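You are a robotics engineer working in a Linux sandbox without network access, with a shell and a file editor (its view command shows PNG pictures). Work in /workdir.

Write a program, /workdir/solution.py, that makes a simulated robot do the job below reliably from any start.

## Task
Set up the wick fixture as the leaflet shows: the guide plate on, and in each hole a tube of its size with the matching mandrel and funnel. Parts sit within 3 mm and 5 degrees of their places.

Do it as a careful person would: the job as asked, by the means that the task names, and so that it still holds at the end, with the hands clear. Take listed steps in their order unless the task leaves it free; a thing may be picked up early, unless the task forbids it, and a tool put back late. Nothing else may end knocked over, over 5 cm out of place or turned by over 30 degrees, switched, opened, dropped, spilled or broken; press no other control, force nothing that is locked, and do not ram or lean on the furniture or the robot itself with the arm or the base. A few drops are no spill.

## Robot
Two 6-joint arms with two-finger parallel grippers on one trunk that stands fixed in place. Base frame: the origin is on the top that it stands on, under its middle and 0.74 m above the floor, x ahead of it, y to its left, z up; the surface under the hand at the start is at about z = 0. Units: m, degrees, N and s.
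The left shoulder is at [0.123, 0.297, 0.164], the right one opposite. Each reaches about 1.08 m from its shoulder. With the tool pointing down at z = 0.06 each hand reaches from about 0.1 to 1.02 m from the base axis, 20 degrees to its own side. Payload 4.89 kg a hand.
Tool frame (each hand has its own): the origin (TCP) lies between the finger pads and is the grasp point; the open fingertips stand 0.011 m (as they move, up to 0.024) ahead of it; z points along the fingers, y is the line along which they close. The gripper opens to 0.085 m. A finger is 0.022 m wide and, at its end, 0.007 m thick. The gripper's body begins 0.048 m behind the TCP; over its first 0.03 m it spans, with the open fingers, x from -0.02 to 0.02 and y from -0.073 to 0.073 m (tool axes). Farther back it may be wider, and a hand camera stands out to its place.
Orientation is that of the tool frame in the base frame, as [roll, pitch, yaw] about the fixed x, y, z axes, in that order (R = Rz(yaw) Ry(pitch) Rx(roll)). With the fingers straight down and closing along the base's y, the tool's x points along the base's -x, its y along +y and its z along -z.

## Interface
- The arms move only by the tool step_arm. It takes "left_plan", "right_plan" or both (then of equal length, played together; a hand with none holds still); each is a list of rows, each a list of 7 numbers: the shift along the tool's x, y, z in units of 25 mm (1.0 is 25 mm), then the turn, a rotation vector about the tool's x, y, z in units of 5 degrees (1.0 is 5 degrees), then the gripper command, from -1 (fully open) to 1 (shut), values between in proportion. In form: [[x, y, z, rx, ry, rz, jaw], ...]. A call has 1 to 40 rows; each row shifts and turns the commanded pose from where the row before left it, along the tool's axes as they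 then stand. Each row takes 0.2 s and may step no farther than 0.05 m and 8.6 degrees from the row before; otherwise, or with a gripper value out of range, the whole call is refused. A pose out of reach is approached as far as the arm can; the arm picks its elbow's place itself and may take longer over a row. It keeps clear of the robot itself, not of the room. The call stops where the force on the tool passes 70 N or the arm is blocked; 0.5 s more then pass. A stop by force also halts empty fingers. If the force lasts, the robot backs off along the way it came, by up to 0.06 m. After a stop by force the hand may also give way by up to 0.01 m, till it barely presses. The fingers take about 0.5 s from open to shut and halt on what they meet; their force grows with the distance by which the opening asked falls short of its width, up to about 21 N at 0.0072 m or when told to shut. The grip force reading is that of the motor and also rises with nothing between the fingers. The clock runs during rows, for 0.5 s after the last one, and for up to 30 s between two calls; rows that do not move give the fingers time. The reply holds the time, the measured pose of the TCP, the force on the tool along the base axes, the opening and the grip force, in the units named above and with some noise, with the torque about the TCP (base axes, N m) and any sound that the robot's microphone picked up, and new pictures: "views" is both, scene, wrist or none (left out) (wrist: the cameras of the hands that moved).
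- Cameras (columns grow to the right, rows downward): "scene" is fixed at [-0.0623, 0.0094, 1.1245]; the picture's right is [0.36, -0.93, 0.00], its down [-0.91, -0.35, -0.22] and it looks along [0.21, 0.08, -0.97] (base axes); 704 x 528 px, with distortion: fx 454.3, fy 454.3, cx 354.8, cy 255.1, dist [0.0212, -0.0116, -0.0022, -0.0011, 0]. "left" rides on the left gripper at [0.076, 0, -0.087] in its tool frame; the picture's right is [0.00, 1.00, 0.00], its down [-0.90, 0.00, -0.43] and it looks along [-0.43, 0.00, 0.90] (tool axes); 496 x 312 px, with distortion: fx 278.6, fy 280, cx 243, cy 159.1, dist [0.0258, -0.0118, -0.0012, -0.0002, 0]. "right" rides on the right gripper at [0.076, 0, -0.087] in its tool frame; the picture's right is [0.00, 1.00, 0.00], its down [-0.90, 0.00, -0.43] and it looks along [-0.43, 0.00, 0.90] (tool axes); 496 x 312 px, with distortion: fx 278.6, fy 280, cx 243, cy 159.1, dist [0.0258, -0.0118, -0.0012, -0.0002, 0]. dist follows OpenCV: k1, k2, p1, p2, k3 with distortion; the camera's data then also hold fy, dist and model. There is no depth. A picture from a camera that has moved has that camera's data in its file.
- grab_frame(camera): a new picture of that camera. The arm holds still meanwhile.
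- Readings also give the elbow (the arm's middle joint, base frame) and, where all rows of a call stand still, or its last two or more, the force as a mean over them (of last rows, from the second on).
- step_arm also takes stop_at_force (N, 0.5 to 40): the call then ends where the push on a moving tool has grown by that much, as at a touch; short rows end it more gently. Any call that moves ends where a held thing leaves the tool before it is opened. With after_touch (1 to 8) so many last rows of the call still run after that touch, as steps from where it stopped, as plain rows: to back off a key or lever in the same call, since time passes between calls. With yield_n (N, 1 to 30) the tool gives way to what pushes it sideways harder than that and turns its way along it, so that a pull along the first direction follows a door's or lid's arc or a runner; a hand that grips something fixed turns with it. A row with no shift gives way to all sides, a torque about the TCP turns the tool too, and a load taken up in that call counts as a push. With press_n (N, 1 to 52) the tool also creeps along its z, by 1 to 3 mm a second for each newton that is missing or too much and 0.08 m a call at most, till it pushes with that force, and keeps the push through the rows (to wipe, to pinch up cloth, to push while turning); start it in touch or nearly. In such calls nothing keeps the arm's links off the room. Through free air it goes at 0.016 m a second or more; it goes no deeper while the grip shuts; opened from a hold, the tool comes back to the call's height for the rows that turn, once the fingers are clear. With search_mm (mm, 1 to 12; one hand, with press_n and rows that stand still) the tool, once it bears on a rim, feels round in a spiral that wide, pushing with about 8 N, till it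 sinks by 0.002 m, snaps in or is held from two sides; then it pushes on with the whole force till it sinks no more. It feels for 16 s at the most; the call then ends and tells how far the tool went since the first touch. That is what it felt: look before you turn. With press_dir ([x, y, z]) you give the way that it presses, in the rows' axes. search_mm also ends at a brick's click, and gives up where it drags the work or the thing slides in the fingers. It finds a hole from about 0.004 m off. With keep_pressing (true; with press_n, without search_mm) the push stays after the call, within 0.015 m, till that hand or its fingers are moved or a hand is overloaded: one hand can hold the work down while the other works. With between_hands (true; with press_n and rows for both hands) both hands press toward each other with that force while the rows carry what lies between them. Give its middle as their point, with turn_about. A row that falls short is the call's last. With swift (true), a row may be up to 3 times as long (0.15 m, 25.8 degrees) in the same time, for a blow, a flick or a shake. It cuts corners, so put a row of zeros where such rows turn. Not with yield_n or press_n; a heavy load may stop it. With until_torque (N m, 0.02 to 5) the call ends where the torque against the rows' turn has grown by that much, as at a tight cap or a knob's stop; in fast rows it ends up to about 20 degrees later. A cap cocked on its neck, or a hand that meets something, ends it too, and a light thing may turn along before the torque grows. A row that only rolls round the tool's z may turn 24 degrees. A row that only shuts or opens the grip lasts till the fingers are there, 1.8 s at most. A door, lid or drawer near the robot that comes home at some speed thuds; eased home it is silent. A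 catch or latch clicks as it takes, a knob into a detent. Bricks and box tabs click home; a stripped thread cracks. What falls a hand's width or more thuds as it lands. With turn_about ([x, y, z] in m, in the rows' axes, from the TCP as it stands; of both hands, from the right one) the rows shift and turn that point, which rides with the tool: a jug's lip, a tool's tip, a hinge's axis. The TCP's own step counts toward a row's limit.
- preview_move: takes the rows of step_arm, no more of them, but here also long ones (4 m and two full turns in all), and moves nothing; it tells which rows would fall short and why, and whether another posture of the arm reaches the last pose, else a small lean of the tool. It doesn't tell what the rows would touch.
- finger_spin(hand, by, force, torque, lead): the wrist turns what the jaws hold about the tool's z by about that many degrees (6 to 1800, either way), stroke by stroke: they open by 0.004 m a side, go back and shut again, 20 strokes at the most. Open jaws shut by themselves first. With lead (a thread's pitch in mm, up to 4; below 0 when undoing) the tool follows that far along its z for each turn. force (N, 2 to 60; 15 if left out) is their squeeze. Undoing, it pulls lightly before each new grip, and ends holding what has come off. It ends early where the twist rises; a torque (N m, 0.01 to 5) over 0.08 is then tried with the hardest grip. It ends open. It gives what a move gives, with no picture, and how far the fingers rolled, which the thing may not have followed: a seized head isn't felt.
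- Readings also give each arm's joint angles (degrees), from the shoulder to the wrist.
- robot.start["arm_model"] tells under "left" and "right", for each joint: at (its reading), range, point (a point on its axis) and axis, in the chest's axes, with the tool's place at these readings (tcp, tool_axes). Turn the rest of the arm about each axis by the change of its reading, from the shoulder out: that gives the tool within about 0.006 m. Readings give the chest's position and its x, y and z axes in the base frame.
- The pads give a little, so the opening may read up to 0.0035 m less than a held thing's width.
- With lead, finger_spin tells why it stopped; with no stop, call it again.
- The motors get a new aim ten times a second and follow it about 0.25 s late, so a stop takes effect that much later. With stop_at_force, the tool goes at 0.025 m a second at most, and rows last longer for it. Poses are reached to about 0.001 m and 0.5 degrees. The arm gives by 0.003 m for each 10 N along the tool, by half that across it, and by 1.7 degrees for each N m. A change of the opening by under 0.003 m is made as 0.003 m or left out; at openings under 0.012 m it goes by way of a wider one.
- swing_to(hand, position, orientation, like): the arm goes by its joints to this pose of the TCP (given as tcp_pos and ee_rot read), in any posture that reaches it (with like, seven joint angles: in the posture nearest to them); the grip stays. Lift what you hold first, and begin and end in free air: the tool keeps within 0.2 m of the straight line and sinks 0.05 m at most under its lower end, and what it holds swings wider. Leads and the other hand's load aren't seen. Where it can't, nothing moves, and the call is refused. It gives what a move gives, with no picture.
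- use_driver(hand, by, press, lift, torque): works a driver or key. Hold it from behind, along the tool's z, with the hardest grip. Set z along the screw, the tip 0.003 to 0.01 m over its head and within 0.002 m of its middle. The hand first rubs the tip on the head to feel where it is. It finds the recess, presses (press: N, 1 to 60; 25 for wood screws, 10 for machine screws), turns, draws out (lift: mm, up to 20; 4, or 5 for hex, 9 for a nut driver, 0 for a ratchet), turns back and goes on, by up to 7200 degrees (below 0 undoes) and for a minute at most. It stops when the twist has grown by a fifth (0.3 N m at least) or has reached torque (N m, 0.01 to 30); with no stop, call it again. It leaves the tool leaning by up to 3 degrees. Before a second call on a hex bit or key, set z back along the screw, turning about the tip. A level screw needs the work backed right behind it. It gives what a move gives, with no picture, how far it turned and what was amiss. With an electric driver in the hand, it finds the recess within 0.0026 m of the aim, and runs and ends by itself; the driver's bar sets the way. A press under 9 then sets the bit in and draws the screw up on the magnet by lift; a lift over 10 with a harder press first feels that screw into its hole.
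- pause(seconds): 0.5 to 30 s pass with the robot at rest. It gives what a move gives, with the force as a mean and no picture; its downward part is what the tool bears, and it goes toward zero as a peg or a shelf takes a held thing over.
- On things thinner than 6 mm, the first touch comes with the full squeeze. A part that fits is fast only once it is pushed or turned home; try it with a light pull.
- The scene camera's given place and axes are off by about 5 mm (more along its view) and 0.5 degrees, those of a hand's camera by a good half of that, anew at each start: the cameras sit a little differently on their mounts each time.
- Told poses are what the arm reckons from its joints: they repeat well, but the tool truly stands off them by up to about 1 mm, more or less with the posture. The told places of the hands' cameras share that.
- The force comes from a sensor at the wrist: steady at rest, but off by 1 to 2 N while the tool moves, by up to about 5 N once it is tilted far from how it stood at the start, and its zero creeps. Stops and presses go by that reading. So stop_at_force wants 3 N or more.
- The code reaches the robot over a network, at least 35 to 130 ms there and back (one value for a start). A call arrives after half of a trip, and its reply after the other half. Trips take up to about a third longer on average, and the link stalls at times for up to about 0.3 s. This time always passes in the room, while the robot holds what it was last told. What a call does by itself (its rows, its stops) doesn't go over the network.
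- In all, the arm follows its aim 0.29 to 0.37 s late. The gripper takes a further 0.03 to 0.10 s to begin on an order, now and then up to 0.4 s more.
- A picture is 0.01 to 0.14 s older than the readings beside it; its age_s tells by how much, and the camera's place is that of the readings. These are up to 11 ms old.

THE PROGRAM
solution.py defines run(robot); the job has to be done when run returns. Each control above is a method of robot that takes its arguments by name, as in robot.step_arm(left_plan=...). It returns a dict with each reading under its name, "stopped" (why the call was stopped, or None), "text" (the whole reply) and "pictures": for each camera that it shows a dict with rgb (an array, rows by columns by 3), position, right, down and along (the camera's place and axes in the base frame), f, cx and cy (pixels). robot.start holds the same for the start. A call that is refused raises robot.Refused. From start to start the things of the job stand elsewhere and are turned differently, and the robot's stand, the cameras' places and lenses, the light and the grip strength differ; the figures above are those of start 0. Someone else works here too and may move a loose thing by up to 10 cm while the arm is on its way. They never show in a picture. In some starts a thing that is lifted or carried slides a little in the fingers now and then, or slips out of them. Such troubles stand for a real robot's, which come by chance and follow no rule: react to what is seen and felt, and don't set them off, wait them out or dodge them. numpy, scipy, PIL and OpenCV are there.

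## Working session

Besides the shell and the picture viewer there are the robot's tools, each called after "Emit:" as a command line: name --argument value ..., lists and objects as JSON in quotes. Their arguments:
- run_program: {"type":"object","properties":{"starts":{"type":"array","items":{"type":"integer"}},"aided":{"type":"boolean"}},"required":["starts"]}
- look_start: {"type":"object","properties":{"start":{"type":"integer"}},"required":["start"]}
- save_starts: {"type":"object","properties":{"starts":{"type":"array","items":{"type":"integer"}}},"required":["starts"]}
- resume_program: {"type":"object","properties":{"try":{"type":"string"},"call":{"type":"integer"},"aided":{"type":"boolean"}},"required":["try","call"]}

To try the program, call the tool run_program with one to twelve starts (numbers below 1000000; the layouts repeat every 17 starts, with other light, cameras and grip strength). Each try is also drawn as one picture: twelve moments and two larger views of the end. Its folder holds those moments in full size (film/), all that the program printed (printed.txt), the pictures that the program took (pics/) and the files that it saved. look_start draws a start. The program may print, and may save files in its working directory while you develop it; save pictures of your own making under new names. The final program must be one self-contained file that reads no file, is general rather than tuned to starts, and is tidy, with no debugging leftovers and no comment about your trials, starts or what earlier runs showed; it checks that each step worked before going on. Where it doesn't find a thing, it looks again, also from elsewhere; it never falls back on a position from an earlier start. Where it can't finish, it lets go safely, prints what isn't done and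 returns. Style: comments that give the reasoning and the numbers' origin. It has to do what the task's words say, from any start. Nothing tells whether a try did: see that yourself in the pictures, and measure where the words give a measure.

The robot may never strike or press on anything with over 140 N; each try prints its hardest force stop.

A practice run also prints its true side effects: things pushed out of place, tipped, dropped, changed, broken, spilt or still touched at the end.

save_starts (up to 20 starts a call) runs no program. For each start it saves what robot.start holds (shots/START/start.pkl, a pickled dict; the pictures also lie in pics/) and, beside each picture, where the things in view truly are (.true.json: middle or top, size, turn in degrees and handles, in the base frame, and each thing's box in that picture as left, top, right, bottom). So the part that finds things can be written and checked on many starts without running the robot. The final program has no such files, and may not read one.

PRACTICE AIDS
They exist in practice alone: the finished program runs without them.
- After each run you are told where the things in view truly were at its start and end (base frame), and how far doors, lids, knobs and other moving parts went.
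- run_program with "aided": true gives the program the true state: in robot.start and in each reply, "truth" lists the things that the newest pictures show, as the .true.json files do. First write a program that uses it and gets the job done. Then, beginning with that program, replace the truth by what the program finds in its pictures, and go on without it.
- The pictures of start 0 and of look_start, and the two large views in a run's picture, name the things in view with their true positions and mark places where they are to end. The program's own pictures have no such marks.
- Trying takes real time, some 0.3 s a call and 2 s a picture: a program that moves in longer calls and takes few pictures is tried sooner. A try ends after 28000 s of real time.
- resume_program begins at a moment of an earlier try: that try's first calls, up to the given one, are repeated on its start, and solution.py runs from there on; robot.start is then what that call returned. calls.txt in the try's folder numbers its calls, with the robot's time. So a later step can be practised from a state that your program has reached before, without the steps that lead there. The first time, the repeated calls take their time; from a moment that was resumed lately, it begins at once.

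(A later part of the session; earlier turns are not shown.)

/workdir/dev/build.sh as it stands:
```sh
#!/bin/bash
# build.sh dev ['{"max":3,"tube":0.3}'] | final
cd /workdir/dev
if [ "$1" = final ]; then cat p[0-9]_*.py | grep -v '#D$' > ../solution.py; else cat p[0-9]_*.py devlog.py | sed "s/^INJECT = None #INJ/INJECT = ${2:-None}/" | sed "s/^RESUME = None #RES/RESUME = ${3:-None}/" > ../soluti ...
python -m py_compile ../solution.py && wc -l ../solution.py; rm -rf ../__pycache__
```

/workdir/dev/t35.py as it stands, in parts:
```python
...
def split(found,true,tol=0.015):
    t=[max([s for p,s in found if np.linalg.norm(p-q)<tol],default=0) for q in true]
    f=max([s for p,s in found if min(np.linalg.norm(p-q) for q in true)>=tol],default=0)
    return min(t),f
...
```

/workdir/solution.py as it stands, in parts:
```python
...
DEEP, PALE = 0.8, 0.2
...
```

Emit:
run_program --starts '[97,43]' --aided true

```text
start 97: the program ran to its end; ended at 864 s after 572 calls; force stops 0; side effects: none; picture: runs/044_start97/film.png
truly, at the start (base frame, m): guide plate middle [0.13, 0.183, 0.005], turned -124.0 degrees; wide copper tube middle [0.35, 0.222, 0.06], turned -90.0 degrees; thick mandrel middle [0.35, -0.293, 0.068], turned -90.0 degrees; wide funnel middle [0.167, -0.167, 0.016], turned 126.0 degrees; narrow copper tube middle [0.35, 0.267, 0.06], turned -90.0 degrees; thin mandrel middle [0.35, -0.384, 0.068], turned -90.0 degrees; narrow funnel middle [0.234, -0.12, 0.016], turned 82.0 degrees; narrow copper tube middle [0.35, 0.132, 0.06], turned -90.0 degrees; narrow funnel middle [0.371, -0.207, 0.016], turned 164.0 degrees; wide copper tube middle [0.35, 0.177, 0.06], turned -90.0 degrees; thick mandrel middle [0.35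, -0.338, 0.068], turned -90.0 degrees; wide funnel middle [0.158, -0.038, 0.016], turned -138.0 degrees; wick leaflet middle [0.544, -0.08, 0.133], turned -90.0 degrees; starter kit leaflet middle [0.851, -0.6, 0.133], turned 90.0 degrees
truly, at the end (base frame, m): guide plate middle [0.29, -0.08, 0.067], turned -90.0 degrees; wide copper tube middle [0.29, -0.013, 0.063], turned -45.0 degrees; thick mandrel middle [0.29, -0.013, 0.082], turned -90.0 degrees; wide funnel middle [0.291, -0.147, 0.124], turned 171.0 degrees; narrow copper tube middle [0.29, -0.058, 0.063], turned -45.0 degrees; thin mandrel middle [0.29, -0.058, 0.083], turned -60.0 degrees; narrow funnel middle [0.291, -0.057, 0.124], turned 140.0 degrees; narrow copper tube middle [0.29, -0.102, 0.063], turned -135.0 degrees; thin mandrel middle [0.29, -0.101, 0.083], turned -60.0 degrees; narrow funnel middle [0.29, -0.102, 0.124], turned 105.0 degrees; wide copper tube middle [0.29, -0.147, 0.063], turned 179.0 degrees; thick mandrel middle [0.29, -0.146, 0.082], turned -61.0 degrees; wide funnel middle [0.29, -0.013, 0.124], turned -97.0 degrees
narrow funnel: the narrow funnel has moved
The fixture is set up.
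calls 573 pics 148 sim 863.6 cpu 92

start 43: the program ran to its end; ended at 749 s after 535 calls; force stops 0; side effects: none; picture: runs/044_start43/film.png
truly, at the start (base frame, m): guide plate middle [0.05, 0.255, 0.005], turned -40.0 degrees; wide copper tube middle [0.25, 0.322, 0.06], turned -90.0 degrees; thick mandrel middle [0.25, -0.193, 0.068], turned -90.0 degrees; wide funnel middle [0.069, -0.139, 0.016], turned 156.0 degrees; narrow copper tube middle [0.25, 0.367, 0.06], turned -90.0 degrees; thin mandrel middle [0.25, -0.284, 0.068], turned -90.0 degrees; narrow funnel middle [0.105, -0.039, 0.016], turned -125.0 degrees; narrow copper tube middle [0.25, 0.232, 0.06], turned -90.0 degrees; thin mandrel middle [0.251, -0.328, 0.068], turned -90.0 degrees; narrow funnel middle [0.323, -0.234, 0.016], turned -92.0 degrees; wide copper tube middle [0.25, 0.277, 0.06], turned -90.0 degrees; thick mandrel middle [0.25, -0.238, 0.068], turned -90.0 degrees; wide funnel middle [0.132, -0.151, 0.016], turned 161.0 degrees; wick leaflet middle [0.407, 0.117, 0.133], turned -91.0 degrees; starter kit leaflet middle [0.751, -0.5, 0.133], turned 90.0 degrees
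truly, at the end (base frame, m): guide plate middle [0.19, 0.019, 0.067], turned -90.0 degrees; wide copper tube middle [0.19, 0.087, 0.063], turned -45.0 degrees; thick mandrel middle [0.189, 0.087, 0.083], turned -90.0 degrees; wide funnel middle [0.19, -0.047, 0.124], turned -159.0 degrees; narrow copper tube middle [0.19, 0.042, 0.063], turned -150.0 degrees; thin mandrel middle [0.19, 0.041, 0.083], turned -105.0 degrees; narrow funnel middle [0.19, -0.003, 0.124], turned -139.0 degrees; narrow copper tube middle [0.19, -0.003, 0.063], turned -45.0 degrees; thin mandrel middle [0.189, -0.003, 0.083], turned -105.0 degrees; narrow funnel middle [0.19, 0.04, 0.124], turned -152.0 degrees; wide copper tube middle [0.19, -0.048, 0.063], turned -105.0 degrees; thick mandrel middle [0.191, -0.047, 0.083], turned -76.0 degrees; wide funnel middle [0.189, 0.087, 0.124], turned 116.0 degrees; starter kit leaflet middle [0.751, -0.5, 0.133], turned 90.0 degrees
narrow mandrel: the narrow mandrel has slipped out
The fixture is set up.
calls 536 pics 140 sim 749.3 cpu 70
```

```bash
cd /workdir/dev && grep -n "locate(\|in_hand(\|\.seen\|SEEN\|support" p7_job.py; cat > t39.py <<'EOF'
import glob,re,numpy as np,collections
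D=collections.defaultdict(list)
for f in sorted(glob.glob('/workdir/runs/0*/debug.txt')):
    run=f.split('/')[-2]
    if int(run[:3])<18: continue
    txt=open(f).read()
    if 'INJECT' in txt: continue
    for l in txt.splitlines():
        m=re.match(r'\[(\d+) t\d+\]\s+(located|check)\s+(?:wide |narrow )?(\w+) \S+ (-?[\d.e-]+)',l)
        if m: D[m[2],m[3]].append((float(m[4]),run,m[1]))
        m=re.match(r'\[(\d+) t\d+\]\s+calibrated \w+ \d \S+ ([\d.]+)',l)
        if m: D['calibrated',''].append((float(m[2]),run,m[1]))
        m=re.match(r'\[(\d+) t\d+\]\s+in hand \S+ (-?[\d.e-]+) (-?[\d.e-]+) opening ([\d.]+)',l)
        if m:
            o=float(m[4]); D['in hand','plate' if o>0.033 else 'funnel' if o>0.02 else 'tube' if o>0.0097 else 'mandrel' if o>0.004 else 'empty'].append((max(float(m[2]),float(m[3])),run,m[1]))
for k,v in sorted(D.items()):
    v.sort(); s=np.array([x[0] for x in v]); print(k,len(v),'pct 1/5/50',np.percentile(s,[1,5,50]).round(2),[(round(a,2),b[:3]+b[9:],c) for a,b,c in v[:5]])
EOF
python t39.py
```

```text
216:            if self.locate(views, part) < 0.4:
224:        if self.locate(views[1:], part) < 0.4 or np.linalg.norm((part.pose - before)[:3, 3]) > 5 * MM:
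226:        self.locate(views, part)
283:                now, score = self.in_hand(hand, views, part)
284:            if score < SEEN:
('calibrated', '') 96 pct 1/5/50 [0.92 0.94 0.97] [(0.9, '02148', '68'), (0.92, '01848', '69'), (0.92, '02160', '44'), (0.93, '03362', '67'), (0.94, '03365', '68')]
('check', 'funnel') 133 pct 1/5/50 [0.72 0.73 0.78] [(0.72, '01850', '391'), (0.72, '04443', '439'), (0.73, '03365', '481'), (0.73, '01858', '367'), (0.73, '03364', '414')]
('check', 'mandrel') 134 pct 1/5/50 [0.29 0.36 0.47] [(0.2, '03368', '264'), (0.29, '01847', '279'), (0.31, '03234', '221'), (0.32, '01847', '267'), (0.34, '03364', '355')]
('check', 'plate') 21 pct 1/5/50 [0.69 0.75 0.82] [(0.68, '03368', '90'), (0.75, '03365', '129'), (0.75, '03364', '88'), (0.76, '03581', '157'), (0.79, '03579', '112')]
('check', 'tube') 133 pct 1/5/50 [0.68 0.76 0.86] [(0.16, '03036', '74'), (0.67, '03036', '285'), (0.69, '02156', '219'), (0.71, '01854', '146'), (0.72, '01854', '207')]
('in hand', 'funnel') 135 pct 1/5/50 [0.6  0.61 0.7 ] [(0.56, '02156', '376'), (0.6, '03369', '468'), (0.6, '02148', '420'), (0.6, '02161', '463'), (0.6, '02156', '469')]
('in hand', 'mandrel') 141 pct 1/5/50 [0.44 0.48 0.59] [(0.41, '01847', '307'), (0.42, '04497', '327'), (0.46, '03362', '270'), (0.46, '01852', '224'), (0.47, '03366', '299')]
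('in hand', 'plate') 36 pct 1/5/50 [0.27 0.51 0.64] [(0.16, '03581', '84'), (0.49, '01848', '228'), (0.51, '03369', '83'), (0.53, '03366', '138'), (0.55, '02159', '85')]
('in hand', 'tube') 193 pct 1/5/50 [0.58 0.61 0.68] [(0.56, '04443', '249'), (0.58, '01856', '894'), (0.58, '04497', '186'), (0.59, '01848', '313'), (0.59, '04497', '150')]
('located', 'funnel') 416 pct 1/5/50 [0.47 0.6  0.79] [(0.12, '04497', '463'), (0.15, '03364', '453'), (0.27, '03576', '372'), (0.27, '02157', '379'), (0.46, '01857', '432')]
('located', 'mandrel') 465 pct 1/5/50 [0.67 0.72 0.88] [(0.6, '03234', '200'), (0.6, '03234', '197'), (0.61, '03234', '200'), (0.63, '01857', '213'), (0.64, '02161', '235')]
('located', 'plate') 80 pct 1/5/50 [0.6  0.82 0.93] [(0.23, '03366', '75'), (0.7, '03365', '72'), (0.79, '02156', '75'), (0.82, '03365', '91'), (0.82, '04397', '72')]
('located', 'tube') 512 pct 1/5/50 [0.71 0.79 0.9 ] [(0.61, '01856', '1500'), (0.68, '03036', '224'), (0.68, '01856', '1178'), (0.69, '01856', '707'), (0.7, '02148', '219')]
```

```bash
cd /workdir && dev/build.sh final && cp solution.py tmp/final_045.py && md5sum solution.py && grep -nE "dbg|truth|#D|open\(|pickle|INJECT" solution.py; awk 'length>120{print FILENAME": "FNR}' solution.py; python -m pyflakes solution.py 2>/dev/null; python dev/dead.py 2>&1 | tail -3; diff tmp/final_041.py solution.py | grep '^>' | cut -c1-130
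```

```text
1976 ../solution.py
60ef51c0b341881eb3a401f50796d003  solution.py
1721:    def way_to_open(self, part):
1740:        balls, way = part.balls(part.pose), self.way_to_open(part)
    job,part=job_of(sys.argv[1],sys.argv[2])
                    ~~~~~~~~^^^
IndexError: list index out of range
> def find_bars(views, shape):
>     def score(pose):
>         # The cameras' errors set the pictures some millimetres apart, which blurs holes and ends but not a long
>         # edge like the table's.  So each picture is matched on its own, and the best two count.
>         grid = around(pose, x=(0.006, 0.0015), y=(0.006, 0.0015), yaw=(1, 1))
>         return float(np.mean(sorted(best_match([view], shape, grid)[1] for view in views)[-2:]))
> 
>                for pose in bar_candidates(edge_map(views, shape.size[2]), shape.top_edges(), shape.size[2], 24)]
>     for pose, _ in sorted(matches, key=lambda match: -match[1]):
>         if all((np.abs(inverse(other) @ pose)[:2, 3] > shape.size[:2]).any() for other in found):
>             found.append(pose)
>     return sorted(((pose, score(pose)) for pose in found), key=lambda match: -match[1])
> # How far from grey a colour has to be to count.  A funnel's is so deep that copper can be left out;
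> # print is paler, and more so in bright light.
> DEEP, PALE = 0.8, 0.2
> 
> 
> def tint(image, red, least):
>     """How red, or else how blue, each pixel is; what is greyer than least gives 0."""
>     excess = reds + 0.4 * blues - (1.4 + least) * greens if red else blues - (1 + least) * (greens + reds) / 2
> def spot_map(views, height, red, size, least):
>     colour, _ = from_above(views, height, lambda flat: tint(flat, red, least))
>     spots = spot_map(views, 0.018, wide, 0.008, DEEP)
>             spots = np.clip(spot_map(views, points[0, 2] + 2 * MM, red, 0.005, PALE), 0, None)
>             # A faint spot counts almost as much as a real funnel, so it is their number that tells.
>         # The least scores lie between what a thing and what its nearest likeness give.  A doubtful find calls for
>         # the second round; after that, less has to do for a thing in shade, and the close looks will test it.
>         for stations, strictness in zip(ROUNDS, (1.0, 0.7)):
>                     self.find_fixture(views, hands[::-1], strictness)
>                 return self.find_parts(views, strictness)
>     def find_fixture(self, views, hands, strictness):
>         # The leaflet comes first, as its straight edges could pass for the block.
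>         if self.leaflet is None:
>             leaflet, share = find_leaflet(views)
>             if share < 0.7 * strictness:        # the real funnels could pass for four of its ten spots
>                 raise Setback("the leaflet was not found")
>             self.leaflet = leaflet
>             for view in views:
>                 view.hide_solids(leaflet_solids(leaflet))
>         block, score = find_bars(views, BLOCK)[0]
>         if score < 0.65 * strictness:
>     def find_parts(self, views, strictness):
>                            for hole in rack_holes(rack)]), rack) for rack, _ in find_bars(views, RACK)[:6]]
>         if len(racks) < 2 or racks[1][0] < 0.4 * strictness:
>         plates = [(pose, score) for pose, score in find_bars(views, PLATE)
>         if not plates or plates[0][1] < 0.5 * strictness:
>                 if strength < 0.15 * strictness:
>             return [pose for pose, score in find_bars(self.of_table(views), PLATE)[:3] if score > 0.3]
```

Emit:
run_program --starts '[100,101,102,103,104,105,106,107,108,109,110,111]'

```text
start 100: the program ran to its end; ended at 625 s after 438 calls; force stops 0; side effects: none; picture: runs/045_start100/film.png
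truly, at the start (base frame, m): guide plate middle [0.154, 0.123, 0.005], turned 127.0 degrees; wide copper tube middle [0.35, 0.272, 0.06], turned -90.0 degrees; thick mandrel middle [0.35, -0.243, 0.068], turned -90.0 degrees; wide funnel middle [0.405, -0.13, 0.016], turned 103.0 degrees; narrow copper tube middle [0.35, 0.317, 0.06], turned -90.0 degrees; thin mandrel middle [0.35, -0.334, 0.068], turned -90.0 degrees; narrow funnel middle [0.353, -0.453, 0.016], turned -115.0 degrees; narrow copper tube middle [0.35, 0.182, 0.06], turned -90.0 degrees; thin mandrel middle [0.351, -0.378, 0.068], turned -90.0 degrees; narrow funnel middle [0.279, -0.247, 0.016], turned 145.0 degrees; wide copper tube middle [0.35, 0.227, 0.06], turned -90.0 degrees; thick mandrel middle [0.35, -0.288, 0.068], turned -90.0 degrees; wide funnel middle [0.153, -0.105, 0.016], turned 61.0 degrees; wick leaflet middle [0.541, -0.039, 0.133], turned -89.0 degrees
truly, at the end (base frame, m): guide plate middle [0.29, -0.03, 0.067], turned 90.0 degrees; wide copper tube middle [0.29, 0.037, 0.063], turned -135.0 degrees; thick mandrel middle [0.29, 0.038, 0.082], turned -90.0 degrees; wide funnel middle [0.29, 0.037, 0.124], turned 133.0 degrees; narrow copper tube middle [0.29, -0.008, 0.063], turned -135.0 degrees; thin mandrel middle [0.29, -0.008, 0.083], turned -105.0 degrees; narrow funnel middle [0.29, -0.053, 0.124], turned -54.0 degrees; narrow copper tube middle [0.29, -0.053, 0.063], turned -135.0 degrees; thin mandrel middle [0.29, -0.054, 0.083], turned -105.0 degrees; narrow funnel middle [0.29, -0.008, 0.124], turned -155.0 degrees; wide copper tube middle [0.29, -0.098, 0.063], turned -90.0 degrees; thick mandrel middle [0.29, -0.097, 0.082], turned -105.0 degrees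; wide funnel middle [0.29, -0.098, 0.124], turned 106.0 degrees
The fixture is set up.

start 101: the program ran to its end; ended at 722 s after 512 calls; force stops 0; side effects: none; picture: runs/045_start101/film.png
truly, at the start (base frame, m): guide plate middle [0.072, 0.177, 0.005], turned 168.0 degrees; wide copper tube middle [0.35, 0.323, 0.06], turned -90.0 degrees; thick mandrel middle [0.35, -0.192, 0.068], turned -90.0 degrees; wide funnel middle [0.363, -0.054, 0.016], turned -49.0 degrees; narrow copper tube middle [0.35, 0.367, 0.06], turned -90.0 degrees; thin mandrel middle [0.35, -0.284, 0.068], turned -90.0 degrees; narrow funnel middle [0.191, 0.065, 0.016], turned -173.0 degrees; narrow copper tube middle [0.35, 0.232, 0.06], turned -90.0 degrees; thin mandrel middle [0.351, -0.328, 0.068], turned -90.0 degrees; narrow funnel middle [0.281, -0.317, 0.016], turned -80.0 degrees; wide copper tube middle [0.35, 0.278, 0.06], turned -90.0 degrees; thick mandrel middle [0.35, -0.237, 0.068], turned -90.0 degrees; wide funnel middle [0.114, 0.008, 0.016], turned 85.0 degrees; wick leaflet middle [0.52, 0.084, 0.133], turned -94.0 degrees; starter kit leaflet middle [0.851, -0.5, 0.133], turned 90.0 degrees
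truly, at the end (base frame, m): guide plate middle [0.29, 0.019, 0.067], turned 90.0 degrees; wide copper tube middle [0.29, 0.087, 0.063], turned -45.0 degrees; thick mandrel middle [0.289, 0.087, 0.082], turned -90.0 degrees; wide funnel middle [0.29, 0.088, 0.124], turned -32.0 degrees; narrow copper tube middle [0.29, 0.042, 0.063], turned -147.0 degrees; thin mandrel middle [0.29, 0.042, 0.083], turned -120.0 degrees; narrow funnel middle [0.289, -0.003, 0.124], turned -118.0 degrees; narrow copper tube middle [0.29, -0.003, 0.063], turned -135.0 degrees; thin mandrel middle [0.289, -0.003, 0.083], turned -120.0 degrees; narrow funnel middle [0.29, 0.042, 0.124], turned -138.0 degrees; wide copper tube middle [0.29, -0.048, 0.063], turned -92.0 degrees; thick mandrel middle [0.289, -0.048, 0.083], turned -126.0 degrees; wide funnel middle [0.29, -0.048, 0.124], turned 39.0 degrees
plate: the plate has moved
The fixture is set up.

start 102: the program ran to its end; ended at 647 s after 452 calls; force stops 0; side effects: none; picture: runs/045_start102/film.png
truly, at the start (base frame, m): guide plate middle [0.229, 0.441, 0.005], turned 104.0 degrees; wide copper tube middle [0.4, 0.472, 0.06], turned -90.0 degrees; thick mandrel middle [0.4, -0.043, 0.068], turned -90.0 degrees; wide funnel middle [0.26, 0.162, 0.016], turned 50.0 degrees; narrow copper tube middle [0.4, 0.517, 0.06], turned -90.0 degrees; thin mandrel middle [0.4, -0.134, 0.068], turned -90.0 degrees; narrow funnel middle [0.247, 0.22, 0.016], turned 139.0 degrees; narrow copper tube middle [0.4, 0.382, 0.06], turned -90.0 degrees; thin mandrel middle [0.401, -0.179, 0.068], turned -90.0 degrees; narrow funnel middle [0.091, -0.213, 0.016], turned 26.0 degrees; wide copper tube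 middle [0.4, 0.427, 0.06], turned -90.0 degrees; thick mandrel middle [0.4, -0.088, 0.068], turned -90.0 degrees; wide funnel middle [0.326, -0.076, 0.016], turned 112.0 degrees; wick leaflet middle [0.567, 0.169, 0.133], turned -83.0 degrees
truly, at the end (base frame, m): guide plate middle [0.34, 0.17, 0.067], turned -90.0 degrees; wide copper tube middle [0.34, 0.237, 0.063], turned -45.0 degrees; thick mandrel middle [0.339, 0.237, 0.082], turned -90.0 degrees; wide funnel middle [0.34, 0.102, 0.124], turned 94.0 degrees; narrow copper tube middle [0.341, 0.193, 0.063], turned -45.0 degrees; thin mandrel middle [0.34, 0.192, 0.083], turned -120.0 degrees; narrow funnel middle [0.34, 0.193, 0.124], turned -160.0 degrees; narrow copper tube middle [0.341, 0.148, 0.063], turned -135.0 degrees; thin mandrel middle [0.341, 0.147, 0.083], turned -120.0 degrees; narrow funnel middle [0.341, 0.147, 0.124], turned 131.0 degrees; wide copper tube middle [0.34, 0.102, 0.063], turned 0.0 degrees; thick mandrel middle [0.34, 0.102, 0.082], turned -120.0 degrees; wide funnel middle [0.339, 0.238, 0.124], turned 155.0 degrees; wick leaflet middle [0.567, 0.169, 0.133], turned -83.0 degrees
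The fixture is set up.

start 103: the program ran to its end; ended at 655 s after 446 calls; force stops 0; side effects: none; picture: runs/045_start103/film.png
truly, at the start (base frame, m): guide plate middle [0.173, 0.247, 0.005], turned 133.0 degrees; wide copper tube middle [0.4, 0.272, 0.06], turned -90.0 degrees; thick mandrel middle [0.4, -0.243, 0.068], turned -90.0 degrees; wide funnel middle [0.256, 0.042, 0.016], turned 47.0 degrees; narrow copper tube middle [0.4, 0.317, 0.06], turned -90.0 degrees; thin mandrel middle [0.4, -0.334, 0.068], turned -90.0 degrees; narrow funnel middle [0.204, -0.263, 0.016], turned -136.0 degrees; narrow copper tube middle [0.4, 0.182, 0.06], turned -90.0 degrees; thin mandrel middle [0.401, -0.379, 0.068], turned -90.0 degrees; narrow funnel middle [0.321, -0.408, 0.016], turned 20.0 degrees; wide copper tube middle [0.4, 0.227, 0.06], turned -90.0 degrees; thick mandrel middle [0.4, -0.288, 0.068], turned -90.0 degrees; wide funnel middle [0.579, -0.28, 0.016], turned -96.0 degrees; wick leaflet middle [0.573, 0.029, 0.133], turned -86.0 degrees
truly, at the end (base frame, m): guide plate middle [0.34, -0.03, 0.067], turned 90.0 degrees; wide copper tube middle [0.34, 0.037, 0.063], turned -45.0 degrees; thick mandrel middle [0.34, 0.036, 0.083], turned -90.0 degrees; wide funnel middle [0.34, 0.037, 0.124], turned 1.0 degrees; narrow copper tube middle [0.34, -0.008, 0.063], turned -134.0 degrees; thin mandrel middle [0.339, -0.009, 0.083], turned -60.0 degrees; narrow funnel middle [0.34, -0.008, 0.124], turned -90.0 degrees; narrow copper tube middle [0.34, -0.053, 0.063], turned -135.0 degrees; thin mandrel middle [0.339, -0.053, 0.083], turned -60.0 degrees; narrow funnel middle [0.34, -0.053, 0.124], turned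 -40.0 degrees; wide copper tube middle [0.34, -0.098, 0.063], turned -90.0 degrees; thick mandrel middle [0.34, -0.099, 0.083], turned -60.0 degrees; wide funnel middle [0.34, -0.098, 0.124], turned -52.0 degrees
The fixture is set up.

start 104: the program ran to its end; ended at 676 s after 465 calls; force stops 0; side effects: none; picture: runs/045_start104/film.png
truly, at the start (base frame, m): guide plate middle [0.084, 0.185, 0.005], turned 77.0 degrees; wide copper tube middle [0.3, 0.322, 0.06], turned -90.0 degrees; thick mandrel middle [0.3, -0.193, 0.068], turned -90.0 degrees; narrow copper tube middle [0.3, 0.367, 0.06], turned -90.0 degrees; thin mandrel middle [0.3, -0.284, 0.068], turned -90.0 degrees; narrow funnel middle [0.07, -0.048, 0.016], turned 49.0 degrees; narrow copper tube middle [0.3, 0.232, 0.06], turned -90.0 degrees; narrow funnel middle [0.441, -0.255, 0.016], turned 2.0 degrees; wide copper tube middle [0.3, 0.277, 0.06], turned -90.0 degrees; thick mandrel middle [0.3, -0.238, 0.068], turned -90.0 degrees; wide funnel middle [0.362, 0.09, 0.016], turned -138.0 degrees; wick leaflet middle [0.494, 0.02, 0.133], turned -90.0 degrees; starter kit leaflet middle [0.801, -0.5, 0.133], turned 90.0 degrees
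truly, at the end (base frame, m): guide plate middle [0.24, 0.02, 0.067], turned -90.0 degrees; wide copper tube middle [0.24, 0.087, 0.063], turned -135.0 degrees; thick mandrel middle [0.24, 0.087, 0.083], turned -90.0 degrees; wide funnel middle [0.24, -0.048, 0.124], turned -20.0 degrees; narrow copper tube middle [0.24, 0.043, 0.063], turned -135.0 degrees; thin mandrel middle [0.239, 0.043, 0.083], turned -75.0 degrees; narrow funnel middle [0.24, -0.002, 0.124], turned -131.0 degrees; narrow copper tube middle [0.24, -0.002, 0.063], turned -135.0 degrees; thin mandrel middle [0.24, -0.003, 0.083], turned -75.0 degrees; narrow funnel middle [0.24, 0.043, 0.124], turned -89.0 degrees; wide copper tube middle [0.24, -0.048, 0.063], turned -89.0 degrees; thick mandrel middle [0.24, -0.048, 0.083], turned -75.0 degrees; wide funnel middle [0.24, 0.087, 0.124], turned 171.0 degrees
The fixture is set up.

start 105: the program ran to its end; ended at 645 s after 460 calls; force stops 0; side effects: none; picture: runs/045_start105/film.png
truly, at the start (base frame, m): guide plate middle [0.053, 0.216, 0.005], turned 62.0 degrees; wide copper tube middle [0.35, 0.222, 0.06], turned -90.0 degrees; thick mandrel middle [0.35, -0.293, 0.068], turned -90.0 degrees; wide funnel middle [0.382, -0.162, 0.016], turned -44.0 degrees; narrow copper tube middle [0.35, 0.267, 0.06], turned -90.0 degrees; thin mandrel middle [0.35, -0.384, 0.068], turned -90.0 degrees; narrow funnel middle [0.097, -0.295, 0.016], turned -16.0 degrees; narrow copper tube middle [0.35, 0.132, 0.06], turned -90.0 degrees; thin mandrel middle [0.351, -0.428, 0.068], turned -90.0 degrees; narrow funnel middle [0.04, -0.181, 0.016], turned -19.0 degrees; wide copper tube middle [0.35, 0.177,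 0.06], turned -90.0 degrees; thick mandrel middle [0.35, -0.338, 0.068], turned -90.0 degrees; wide funnel middle [0.159, -0.06, 0.016], turned 175.0 degrees; wick leaflet middle [0.533, 0.01, 0.133], turned -90.0 degrees
truly, at the end (base frame, m): guide plate middle [0.29, -0.08, 0.067], turned -90.0 degrees; wide copper tube middle [0.29, -0.012, 0.063], turned -45.0 degrees; thick mandrel middle [0.29, -0.012, 0.082], turned -90.0 degrees; wide funnel middle [0.29, -0.012, 0.124], turned -118.0 degrees; narrow copper tube middle [0.29, -0.058, 0.063], turned -45.0 degrees; thin mandrel middle [0.289, -0.057, 0.083], turned -106.0 degrees; narrow funnel middle [0.29, -0.058, 0.124], turned -142.0 degrees; narrow copper tube middle [0.289, -0.102, 0.063], turned -135.0 degrees; thin mandrel middle [0.289, -0.102, 0.083], turned -105.0 degrees; narrow funnel middle [0.289, -0.102, 0.124], turned -78.0 degrees; wide copper tube middle [0.29, -0.148, 0.063], turned -90.0 degrees; thick mandrel middle [0.29, -0.148, 0.082], turned -60.0 degrees; wide funnel middle [0.29, -0.148, 0.124], turned 136.0 degrees
The fixture is set up.

start 106: the program ran to its end; ended at 781 s after 529 calls; force stops 0; side effects: none; picture: runs/045_start106/film.png
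truly, at the start (base frame, m): guide plate middle [0.209, 0.321, 0.005], turned -83.0 degrees; wide copper tube middle [0.35, 0.372, 0.06], turned -90.0 degrees; thick mandrel middle [0.35, -0.143, 0.068], turned -90.0 degrees; wide funnel middle [0.264, -0.258, 0.016], turned -156.0 degrees; narrow copper tube middle [0.35, 0.417, 0.06], turned -90.0 degrees; thin mandrel middle [0.35, -0.234, 0.068], turned -90.0 degrees; narrow funnel middle [0.103, 0.117, 0.016], turned 60.0 degrees; narrow copper tube middle [0.35, 0.282, 0.06], turned -90.0 degrees; thin mandrel middle [0.351, -0.278, 0.068], turned -90.0 degrees; narrow funnel middle [0.31, -0.362, 0.016], turned 70.0 degrees; wide copper tube middle [0.35, 0.327, 0.06], turned -90.0 degrees; thick mandrel middle [0.35, -0.188, 0.068], turned -90.0 degrees; wide funnel middle [0.215, 0.013, 0.016], turned 120.0 degrees; wick leaflet middle [0.518, 0.079, 0.133], turned -95.0 degrees; starter kit leaflet middle [0.851, -0.45, 0.133], turned 90.0 degrees
truly, at the end (base frame, m): guide plate middle [0.29, 0.07, 0.067], turned -90.0 degrees; wide copper tube middle [0.29, 0.137, 0.063], turned -45.0 degrees; thick mandrel middle [0.289, 0.137, 0.083], turned -90.0 degrees; wide funnel middle [0.289, 0.137, 0.124], turned 159.0 degrees; narrow copper tube middle [0.29, 0.092, 0.063], turned -45.0 degrees; thin mandrel middle [0.29, 0.092, 0.083], turned -121.0 degrees; narrow funnel middle [0.29, 0.048, 0.124], turned 10.0 degrees; narrow copper tube middle [0.29, 0.048, 0.063], turned -131.0 degrees; thin mandrel middle [0.289, 0.048, 0.083], turned -125.0 degrees; narrow funnel middle [0.29, 0.092, 0.124], turned 131.0 degrees; wide copper tube middle [0.29, 0.002, 0.063], turned -90.0 degrees; thick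 mandrel middle [0.289, 0.003, 0.082], turned -120.0 degrees; wide funnel middle [0.29, 0.003, 0.124], turned 74.0 degrees
plate: the plate has moved
The fixture is set up.

start 107: the program ran to its end; ended at 742 s after 498 calls; force stops 0; side effects: none; picture: runs/045_start107/film.png
truly, at the start (base frame, m): guide plate middle [0.49, 0.275, 0.005], turned 67.0 degrees; wide copper tube middle [0.4, 0.222, 0.06], turned -90.0 degrees; thick mandrel middle [0.4, -0.293, 0.068], turned -90.0 degrees; wide funnel middle [0.515, -0.442, 0.016], turned 10.0 degrees; narrow copper tube middle [0.4, 0.267, 0.06], turned -90.0 degrees; thin mandrel middle [0.4, -0.384, 0.068], turned -90.0 degrees; narrow copper tube middle [0.4, 0.132, 0.06], turned -90.0 degrees; thin mandrel middle [0.401, -0.429, 0.068], turned -90.0 degrees; narrow funnel middle [0.303, -0.309, 0.016], turned 162.0 degrees; wide copper tube middle [0.4, 0.177, 0.06], turned -90.0 degrees; thick mandrel middle [0.4, -0.338, 0.068], turned -90.0 degrees; wide funnel middle [0.41, 0.014, 0.016], turned 40.0 degrees; wick leaflet middle [0.576, -0.099, 0.133], turned -86.0 degrees
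truly, at the end (base frame, m): guide plate middle [0.34, -0.08, 0.067], turned 90.0 degrees; wide copper tube middle [0.34, -0.012, 0.063], turned -45.0 degrees; thick mandrel middle [0.339, -0.011, 0.082], turned -90.0 degrees; wide funnel middle [0.34, -0.147, 0.124], turned 48.0 degrees; narrow copper tube middle [0.339, -0.058, 0.063], turned -45.0 degrees; thin mandrel middle [0.339, -0.057, 0.083], turned -105.0 degrees; narrow funnel middle [0.34, -0.102, 0.124], turned -46.0 degrees; narrow copper tube middle [0.34, -0.102, 0.063], turned -134.0 degrees; thin mandrel middle [0.34, -0.103, 0.083], turned -73.0 degrees; narrow funnel middle [0.339, -0.058, 0.124], turned 102.0 degrees; wide copper tube middle [0.34, -0.147, 0.063], turned -90.0 degrees; thick mandrel middle [0.34, -0.147, 0.083], turned -105.0 degrees; wide funnel middle [0.339, -0.011, 0.124], turned 100.0 degrees
narrow mandrel: the narrow mandrel has slipped out
wide mandrel: the wide mandrel has slipped out
The fixture is set up.

start 108: the program ran to its end; ended at 618 s after 445 calls; force stops 0; side effects: none; picture: runs/045_start108/film.png
truly, at the start (base frame, m): guide plate middle [0.188, 0.098, 0.005], turned -97.0 degrees; wide copper tube middle [0.35, 0.272, 0.06], turned -90.0 degrees; thick mandrel middle [0.35, -0.243, 0.068], turned -90.0 degrees; wide funnel middle [0.127, -0.104, 0.016], turned -38.0 degrees; narrow copper tube middle [0.35, 0.317, 0.06], turned -90.0 degrees; thin mandrel middle [0.35, -0.334, 0.068], turned -90.0 degrees; narrow funnel middle [0.196, -0.096, 0.016], turned -33.0 degrees; narrow copper tube middle [0.35, 0.182, 0.06], turned -90.0 degrees; thin mandrel middle [0.351, -0.378, 0.068], turned -90.0 degrees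; narrow funnel middle [0.249, -0.223, 0.016], turned -24.0 degrees; wide copper tube middle [0.35, 0.227, 0.06], turned -90.0 degrees; thick mandrel middle [0.35, -0.288, 0.068], turned -90.0 degrees; wide funnel middle [0.106, 0.009, 0.016], turned -107.0 degrees; wick leaflet middle [0.503, -0.071, 0.133], turned -96.0 degrees
truly, at the end (base frame, m): guide plate middle [0.29, -0.03, 0.067], turned 90.0 degrees; wide copper tube middle [0.29, 0.038, 0.063], turned -45.0 degrees; thick mandrel middle [0.29, 0.038, 0.082], turned -90.0 degrees; wide funnel middle [0.29, 0.038, 0.124], turned 8.0 degrees; narrow copper tube middle [0.29, -0.007, 0.063], turned -135.0 degrees; thin mandrel middle [0.291, -0.007, 0.083], turned -60.0 degrees; narrow funnel middle [0.291, -0.007, 0.124], turned 26.0 degrees; narrow copper tube middle [0.29, -0.052, 0.063], turned -135.0 degrees; thin mandrel middle [0.29, -0.052, 0.083], turned -60.0 degrees; narrow funnel middle [0.29, -0.052, 0.124], turned 35.0 degrees; wide copper tube middle [0.29, -0.097, 0.063], turned -90.0 degrees; thick mandrel middle [0.29, -0.097, 0.082], turned -60.0 degrees; wide funnel middle [0.29, -0.097, 0.124], turned -63.0 degrees
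The fixture is set up.

start 109: the program ran to its end; ended at 625 s after 453 calls; force stops 0; side effects: none; picture: runs/045_start109/film.png
truly, at the start (base frame, m): guide plate middle [0.142, 0.224, 0.005], turned 165.0 degrees; wide copper tube middle [0.4, 0.323, 0.06], turned -90.0 degrees; thick mandrel middle [0.4, -0.192, 0.068], turned -90.0 degrees; wide funnel middle [0.319, -0.234, 0.016], turned -177.0 degrees; narrow copper tube middle [0.4, 0.367, 0.06], turned -90.0 degrees; thin mandrel middle [0.4, -0.284, 0.068], turned -90.0 degrees; narrow funnel middle [0.401, -0.009, 0.016], turned 65.0 degrees; narrow copper tube middle [0.4, 0.232, 0.06], turned -90.0 degrees; thin mandrel middle [0.401, -0.328, 0.068], turned -90.0 degrees; narrow funnel middle [0.416, -0.443, 0.016], turned 32.0 degrees; wide copper tube middle [0.4, 0.278, 0.06], turned -90.0 degrees; thick mandrel middle [0.4, -0.237, 0.068], turned -90.0 degrees; wick leaflet middle [0.55, 0.129, 0.133], turned -87.0 degrees; starter kit leaflet middle [0.901, -0.5, 0.133], turned 90.0 degrees
truly, at the end (base frame, m): guide plate middle [0.34, 0.02, 0.067], turned -90.0 degrees; wide copper tube middle [0.34, 0.088, 0.063], turned -45.0 degrees; thick mandrel middle [0.34, 0.089, 0.083], turned -90.0 degrees; wide funnel middle [0.34, 0.088, 0.124], turned -133.0 degrees; narrow copper tube middle [0.34, 0.042, 0.063], turned -45.0 degrees; thin mandrel middle [0.34, 0.043, 0.083], turned -106.0 degrees; narrow funnel middle [0.34, 0.044, 0.124], turned 3.0 degrees; narrow copper tube middle [0.34, -0.002, 0.063], turned -135.0 degrees; thin mandrel middle [0.339, -0.002, 0.083], turned -105.0 degrees; narrow funnel middle [0.34, -0.002, 0.124],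 turned -27.0 degrees; wide copper tube middle [0.34, -0.047, 0.063], turned -90.0 degrees; thick mandrel middle [0.34, -0.047, 0.083], turned -105.0 degrees; wide funnel middle [0.34, -0.047, 0.124], turned 174.0 degrees
The fixture is set up.

start 110: the program ran to its end; ended at 812 s after 568 calls; force stops 0; side effects: none; picture: runs/045_start110/film.png
truly, at the start (base frame, m): guide plate middle [0.141, 0.161, 0.005], turned 91.0 degrees; wide copper tube middle [0.4, 0.272, 0.06], turned -90.0 degrees; thick mandrel middle [0.4, -0.243, 0.068], turned -90.0 degrees; wide funnel middle [0.414, -0.11, 0.016], turned -82.0 degrees; narrow copper tube middle [0.4, 0.317, 0.06], turned -90.0 degrees; thin mandrel middle [0.4, -0.334, 0.068], turned -90.0 degrees; narrow funnel middle [0.285, 0.163, 0.016], turned 98.0 degrees; narrow copper tube middle [0.4, 0.182, 0.06], turned -90.0 degrees; thin mandrel middle [0.401, -0.379, 0.068], turned -90.0 degrees; narrow funnel middle [0.243, -0.067, 0.016], turned -57.0 degrees; wide copper tube middle [0.4, 0.227, 0.06], turned -90.0 degrees; thick mandrel middle [0.4, -0.288, 0.068], turned -90.0 degrees; wide funnel middle [0.417, 0.029, 0.016], turned 84.0 degrees; wick leaflet middle [0.574, -0.082, 0.133], turned -96.0 degrees
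truly, at the end (base frame, m): guide plate middle [0.34, -0.03, 0.067], turned 90.0 degrees; wide copper tube middle [0.34, 0.037, 0.063], turned -135.0 degrees; thick mandrel middle [0.339, 0.038, 0.083], turned -90.0 degrees; wide funnel middle [0.34, -0.097, 0.124], turned -151.0 degrees; narrow copper tube middle [0.34, -0.007, 0.063], turned -45.0 degrees; thin mandrel middle [0.34, -0.006, 0.083], turned -60.0 degrees; narrow funnel middle [0.34, -0.052, 0.124], turned 69.0 degrees; narrow copper tube middle [0.34, -0.052, 0.063], turned -135.0 degrees; thin mandrel middle [0.339, -0.051, 0.083], turned -120.0 degrees; narrow funnel middle [0.34, -0.007, 0.124], turned -117.0 degrees; thick mandrel middle [0.34, -0.097, 0.083], turned -120.0 degrees; wide funnel middle [0.34, 0.037, 0.124], turned 84.0 degrees
narrow funnel: the narrow funnel has moved
narrow funnel: the narrow funnel is not where it was
The fixture is set up.

start 111: the program ran to its end; ended at 352 s after 210 calls; force stops 0; side effects: none; picture: runs/045_start111/film.png
truly, at the start (base frame, m): guide plate middle [0.05, 0.255, 0.005], turned -40.0 degrees; wide copper tube middle [0.25, 0.323, 0.06], turned -90.0 degrees; thick mandrel middle [0.25, -0.192, 0.068], turned -90.0 degrees; wide funnel middle [0.069, -0.139, 0.016], turned 156.0 degrees; narrow copper tube middle [0.25, 0.367, 0.06], turned -90.0 degrees; thin mandrel middle [0.25, -0.284, 0.068], turned -90.0 degrees; narrow funnel middle [0.105, -0.039, 0.016], turned -125.0 degrees; narrow copper tube middle [0.25, 0.232, 0.06], turned -90.0 degrees; thin mandrel middle [0.251, -0.328, 0.068], turned -90.0 degrees; narrow funnel middle [0.323, -0.234, 0.016], turned -92.0 degrees; wide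 copper tube middle [0.25, 0.278, 0.06], turned -90.0 degrees; thick mandrel middle [0.25, -0.237, 0.068], turned -90.0 degrees; wide funnel middle [0.132, -0.151, 0.016], turned 161.0 degrees; wick leaflet middle [0.407, 0.117, 0.133], turned -91.0 degrees; starter kit leaflet middle [0.751, -0.5, 0.133], turned 90.0 degrees
truly, at the end (base frame, m): guide plate middle [0.029, 0.305, 0.005], turned -40.0 degrees; wide copper tube middle [0.25, 0.323, 0.06], turned -90.0 degrees; thick mandrel middle [0.25, -0.192, 0.068], turned -90.0 degrees; wide funnel middle [0.069, -0.139, 0.016], turned 156.0 degrees; narrow copper tube middle [0.25, 0.367, 0.06], turned -90.0 degrees; thin mandrel middle [0.25, -0.284, 0.068], turned -90.0 degrees; narrow funnel middle [0.105, -0.039, 0.016], turned -125.0 degrees; narrow copper tube middle [0.25, 0.232, 0.06], turned -90.0 degrees; thin mandrel middle [0.251, -0.328, 0.068], turned -90.0 degrees; narrow funnel middle [0.323, -0.234, 0.016], turned -92.0 degrees; wide copper tube middle [0.25, 0.278, 0.06], turned -90.0 degrees; thick mandrel middle [0.25, -0.237, 0.068], turned -90.0 degrees; wide funnel middle [0.132, -0.151, 0.016], turned 161.0 degrees; starter kit leaflet middle [0.751, -0.5, 0.133], turned 90.0 degrees
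plate: the plate has moved
plate: no hand can take the plate where it is
plate: no hand can take the plate where it is
plate: no hand can take the plate where it is
plate: no hand can take the plate where it is
plate: no hand can take the plate where it is
plate: no hand can take the plate where it is
plate: no hand can take the plate where it is
plate: no hand can take the plate where it is
plate: no hand can take the plate where it is
Not in place: tube, tube, tube, tube, mandrel, mandrel, mandrel, mandrel, plate, wide funnel, wide funnel, narrow funnel, narrow funnel
```

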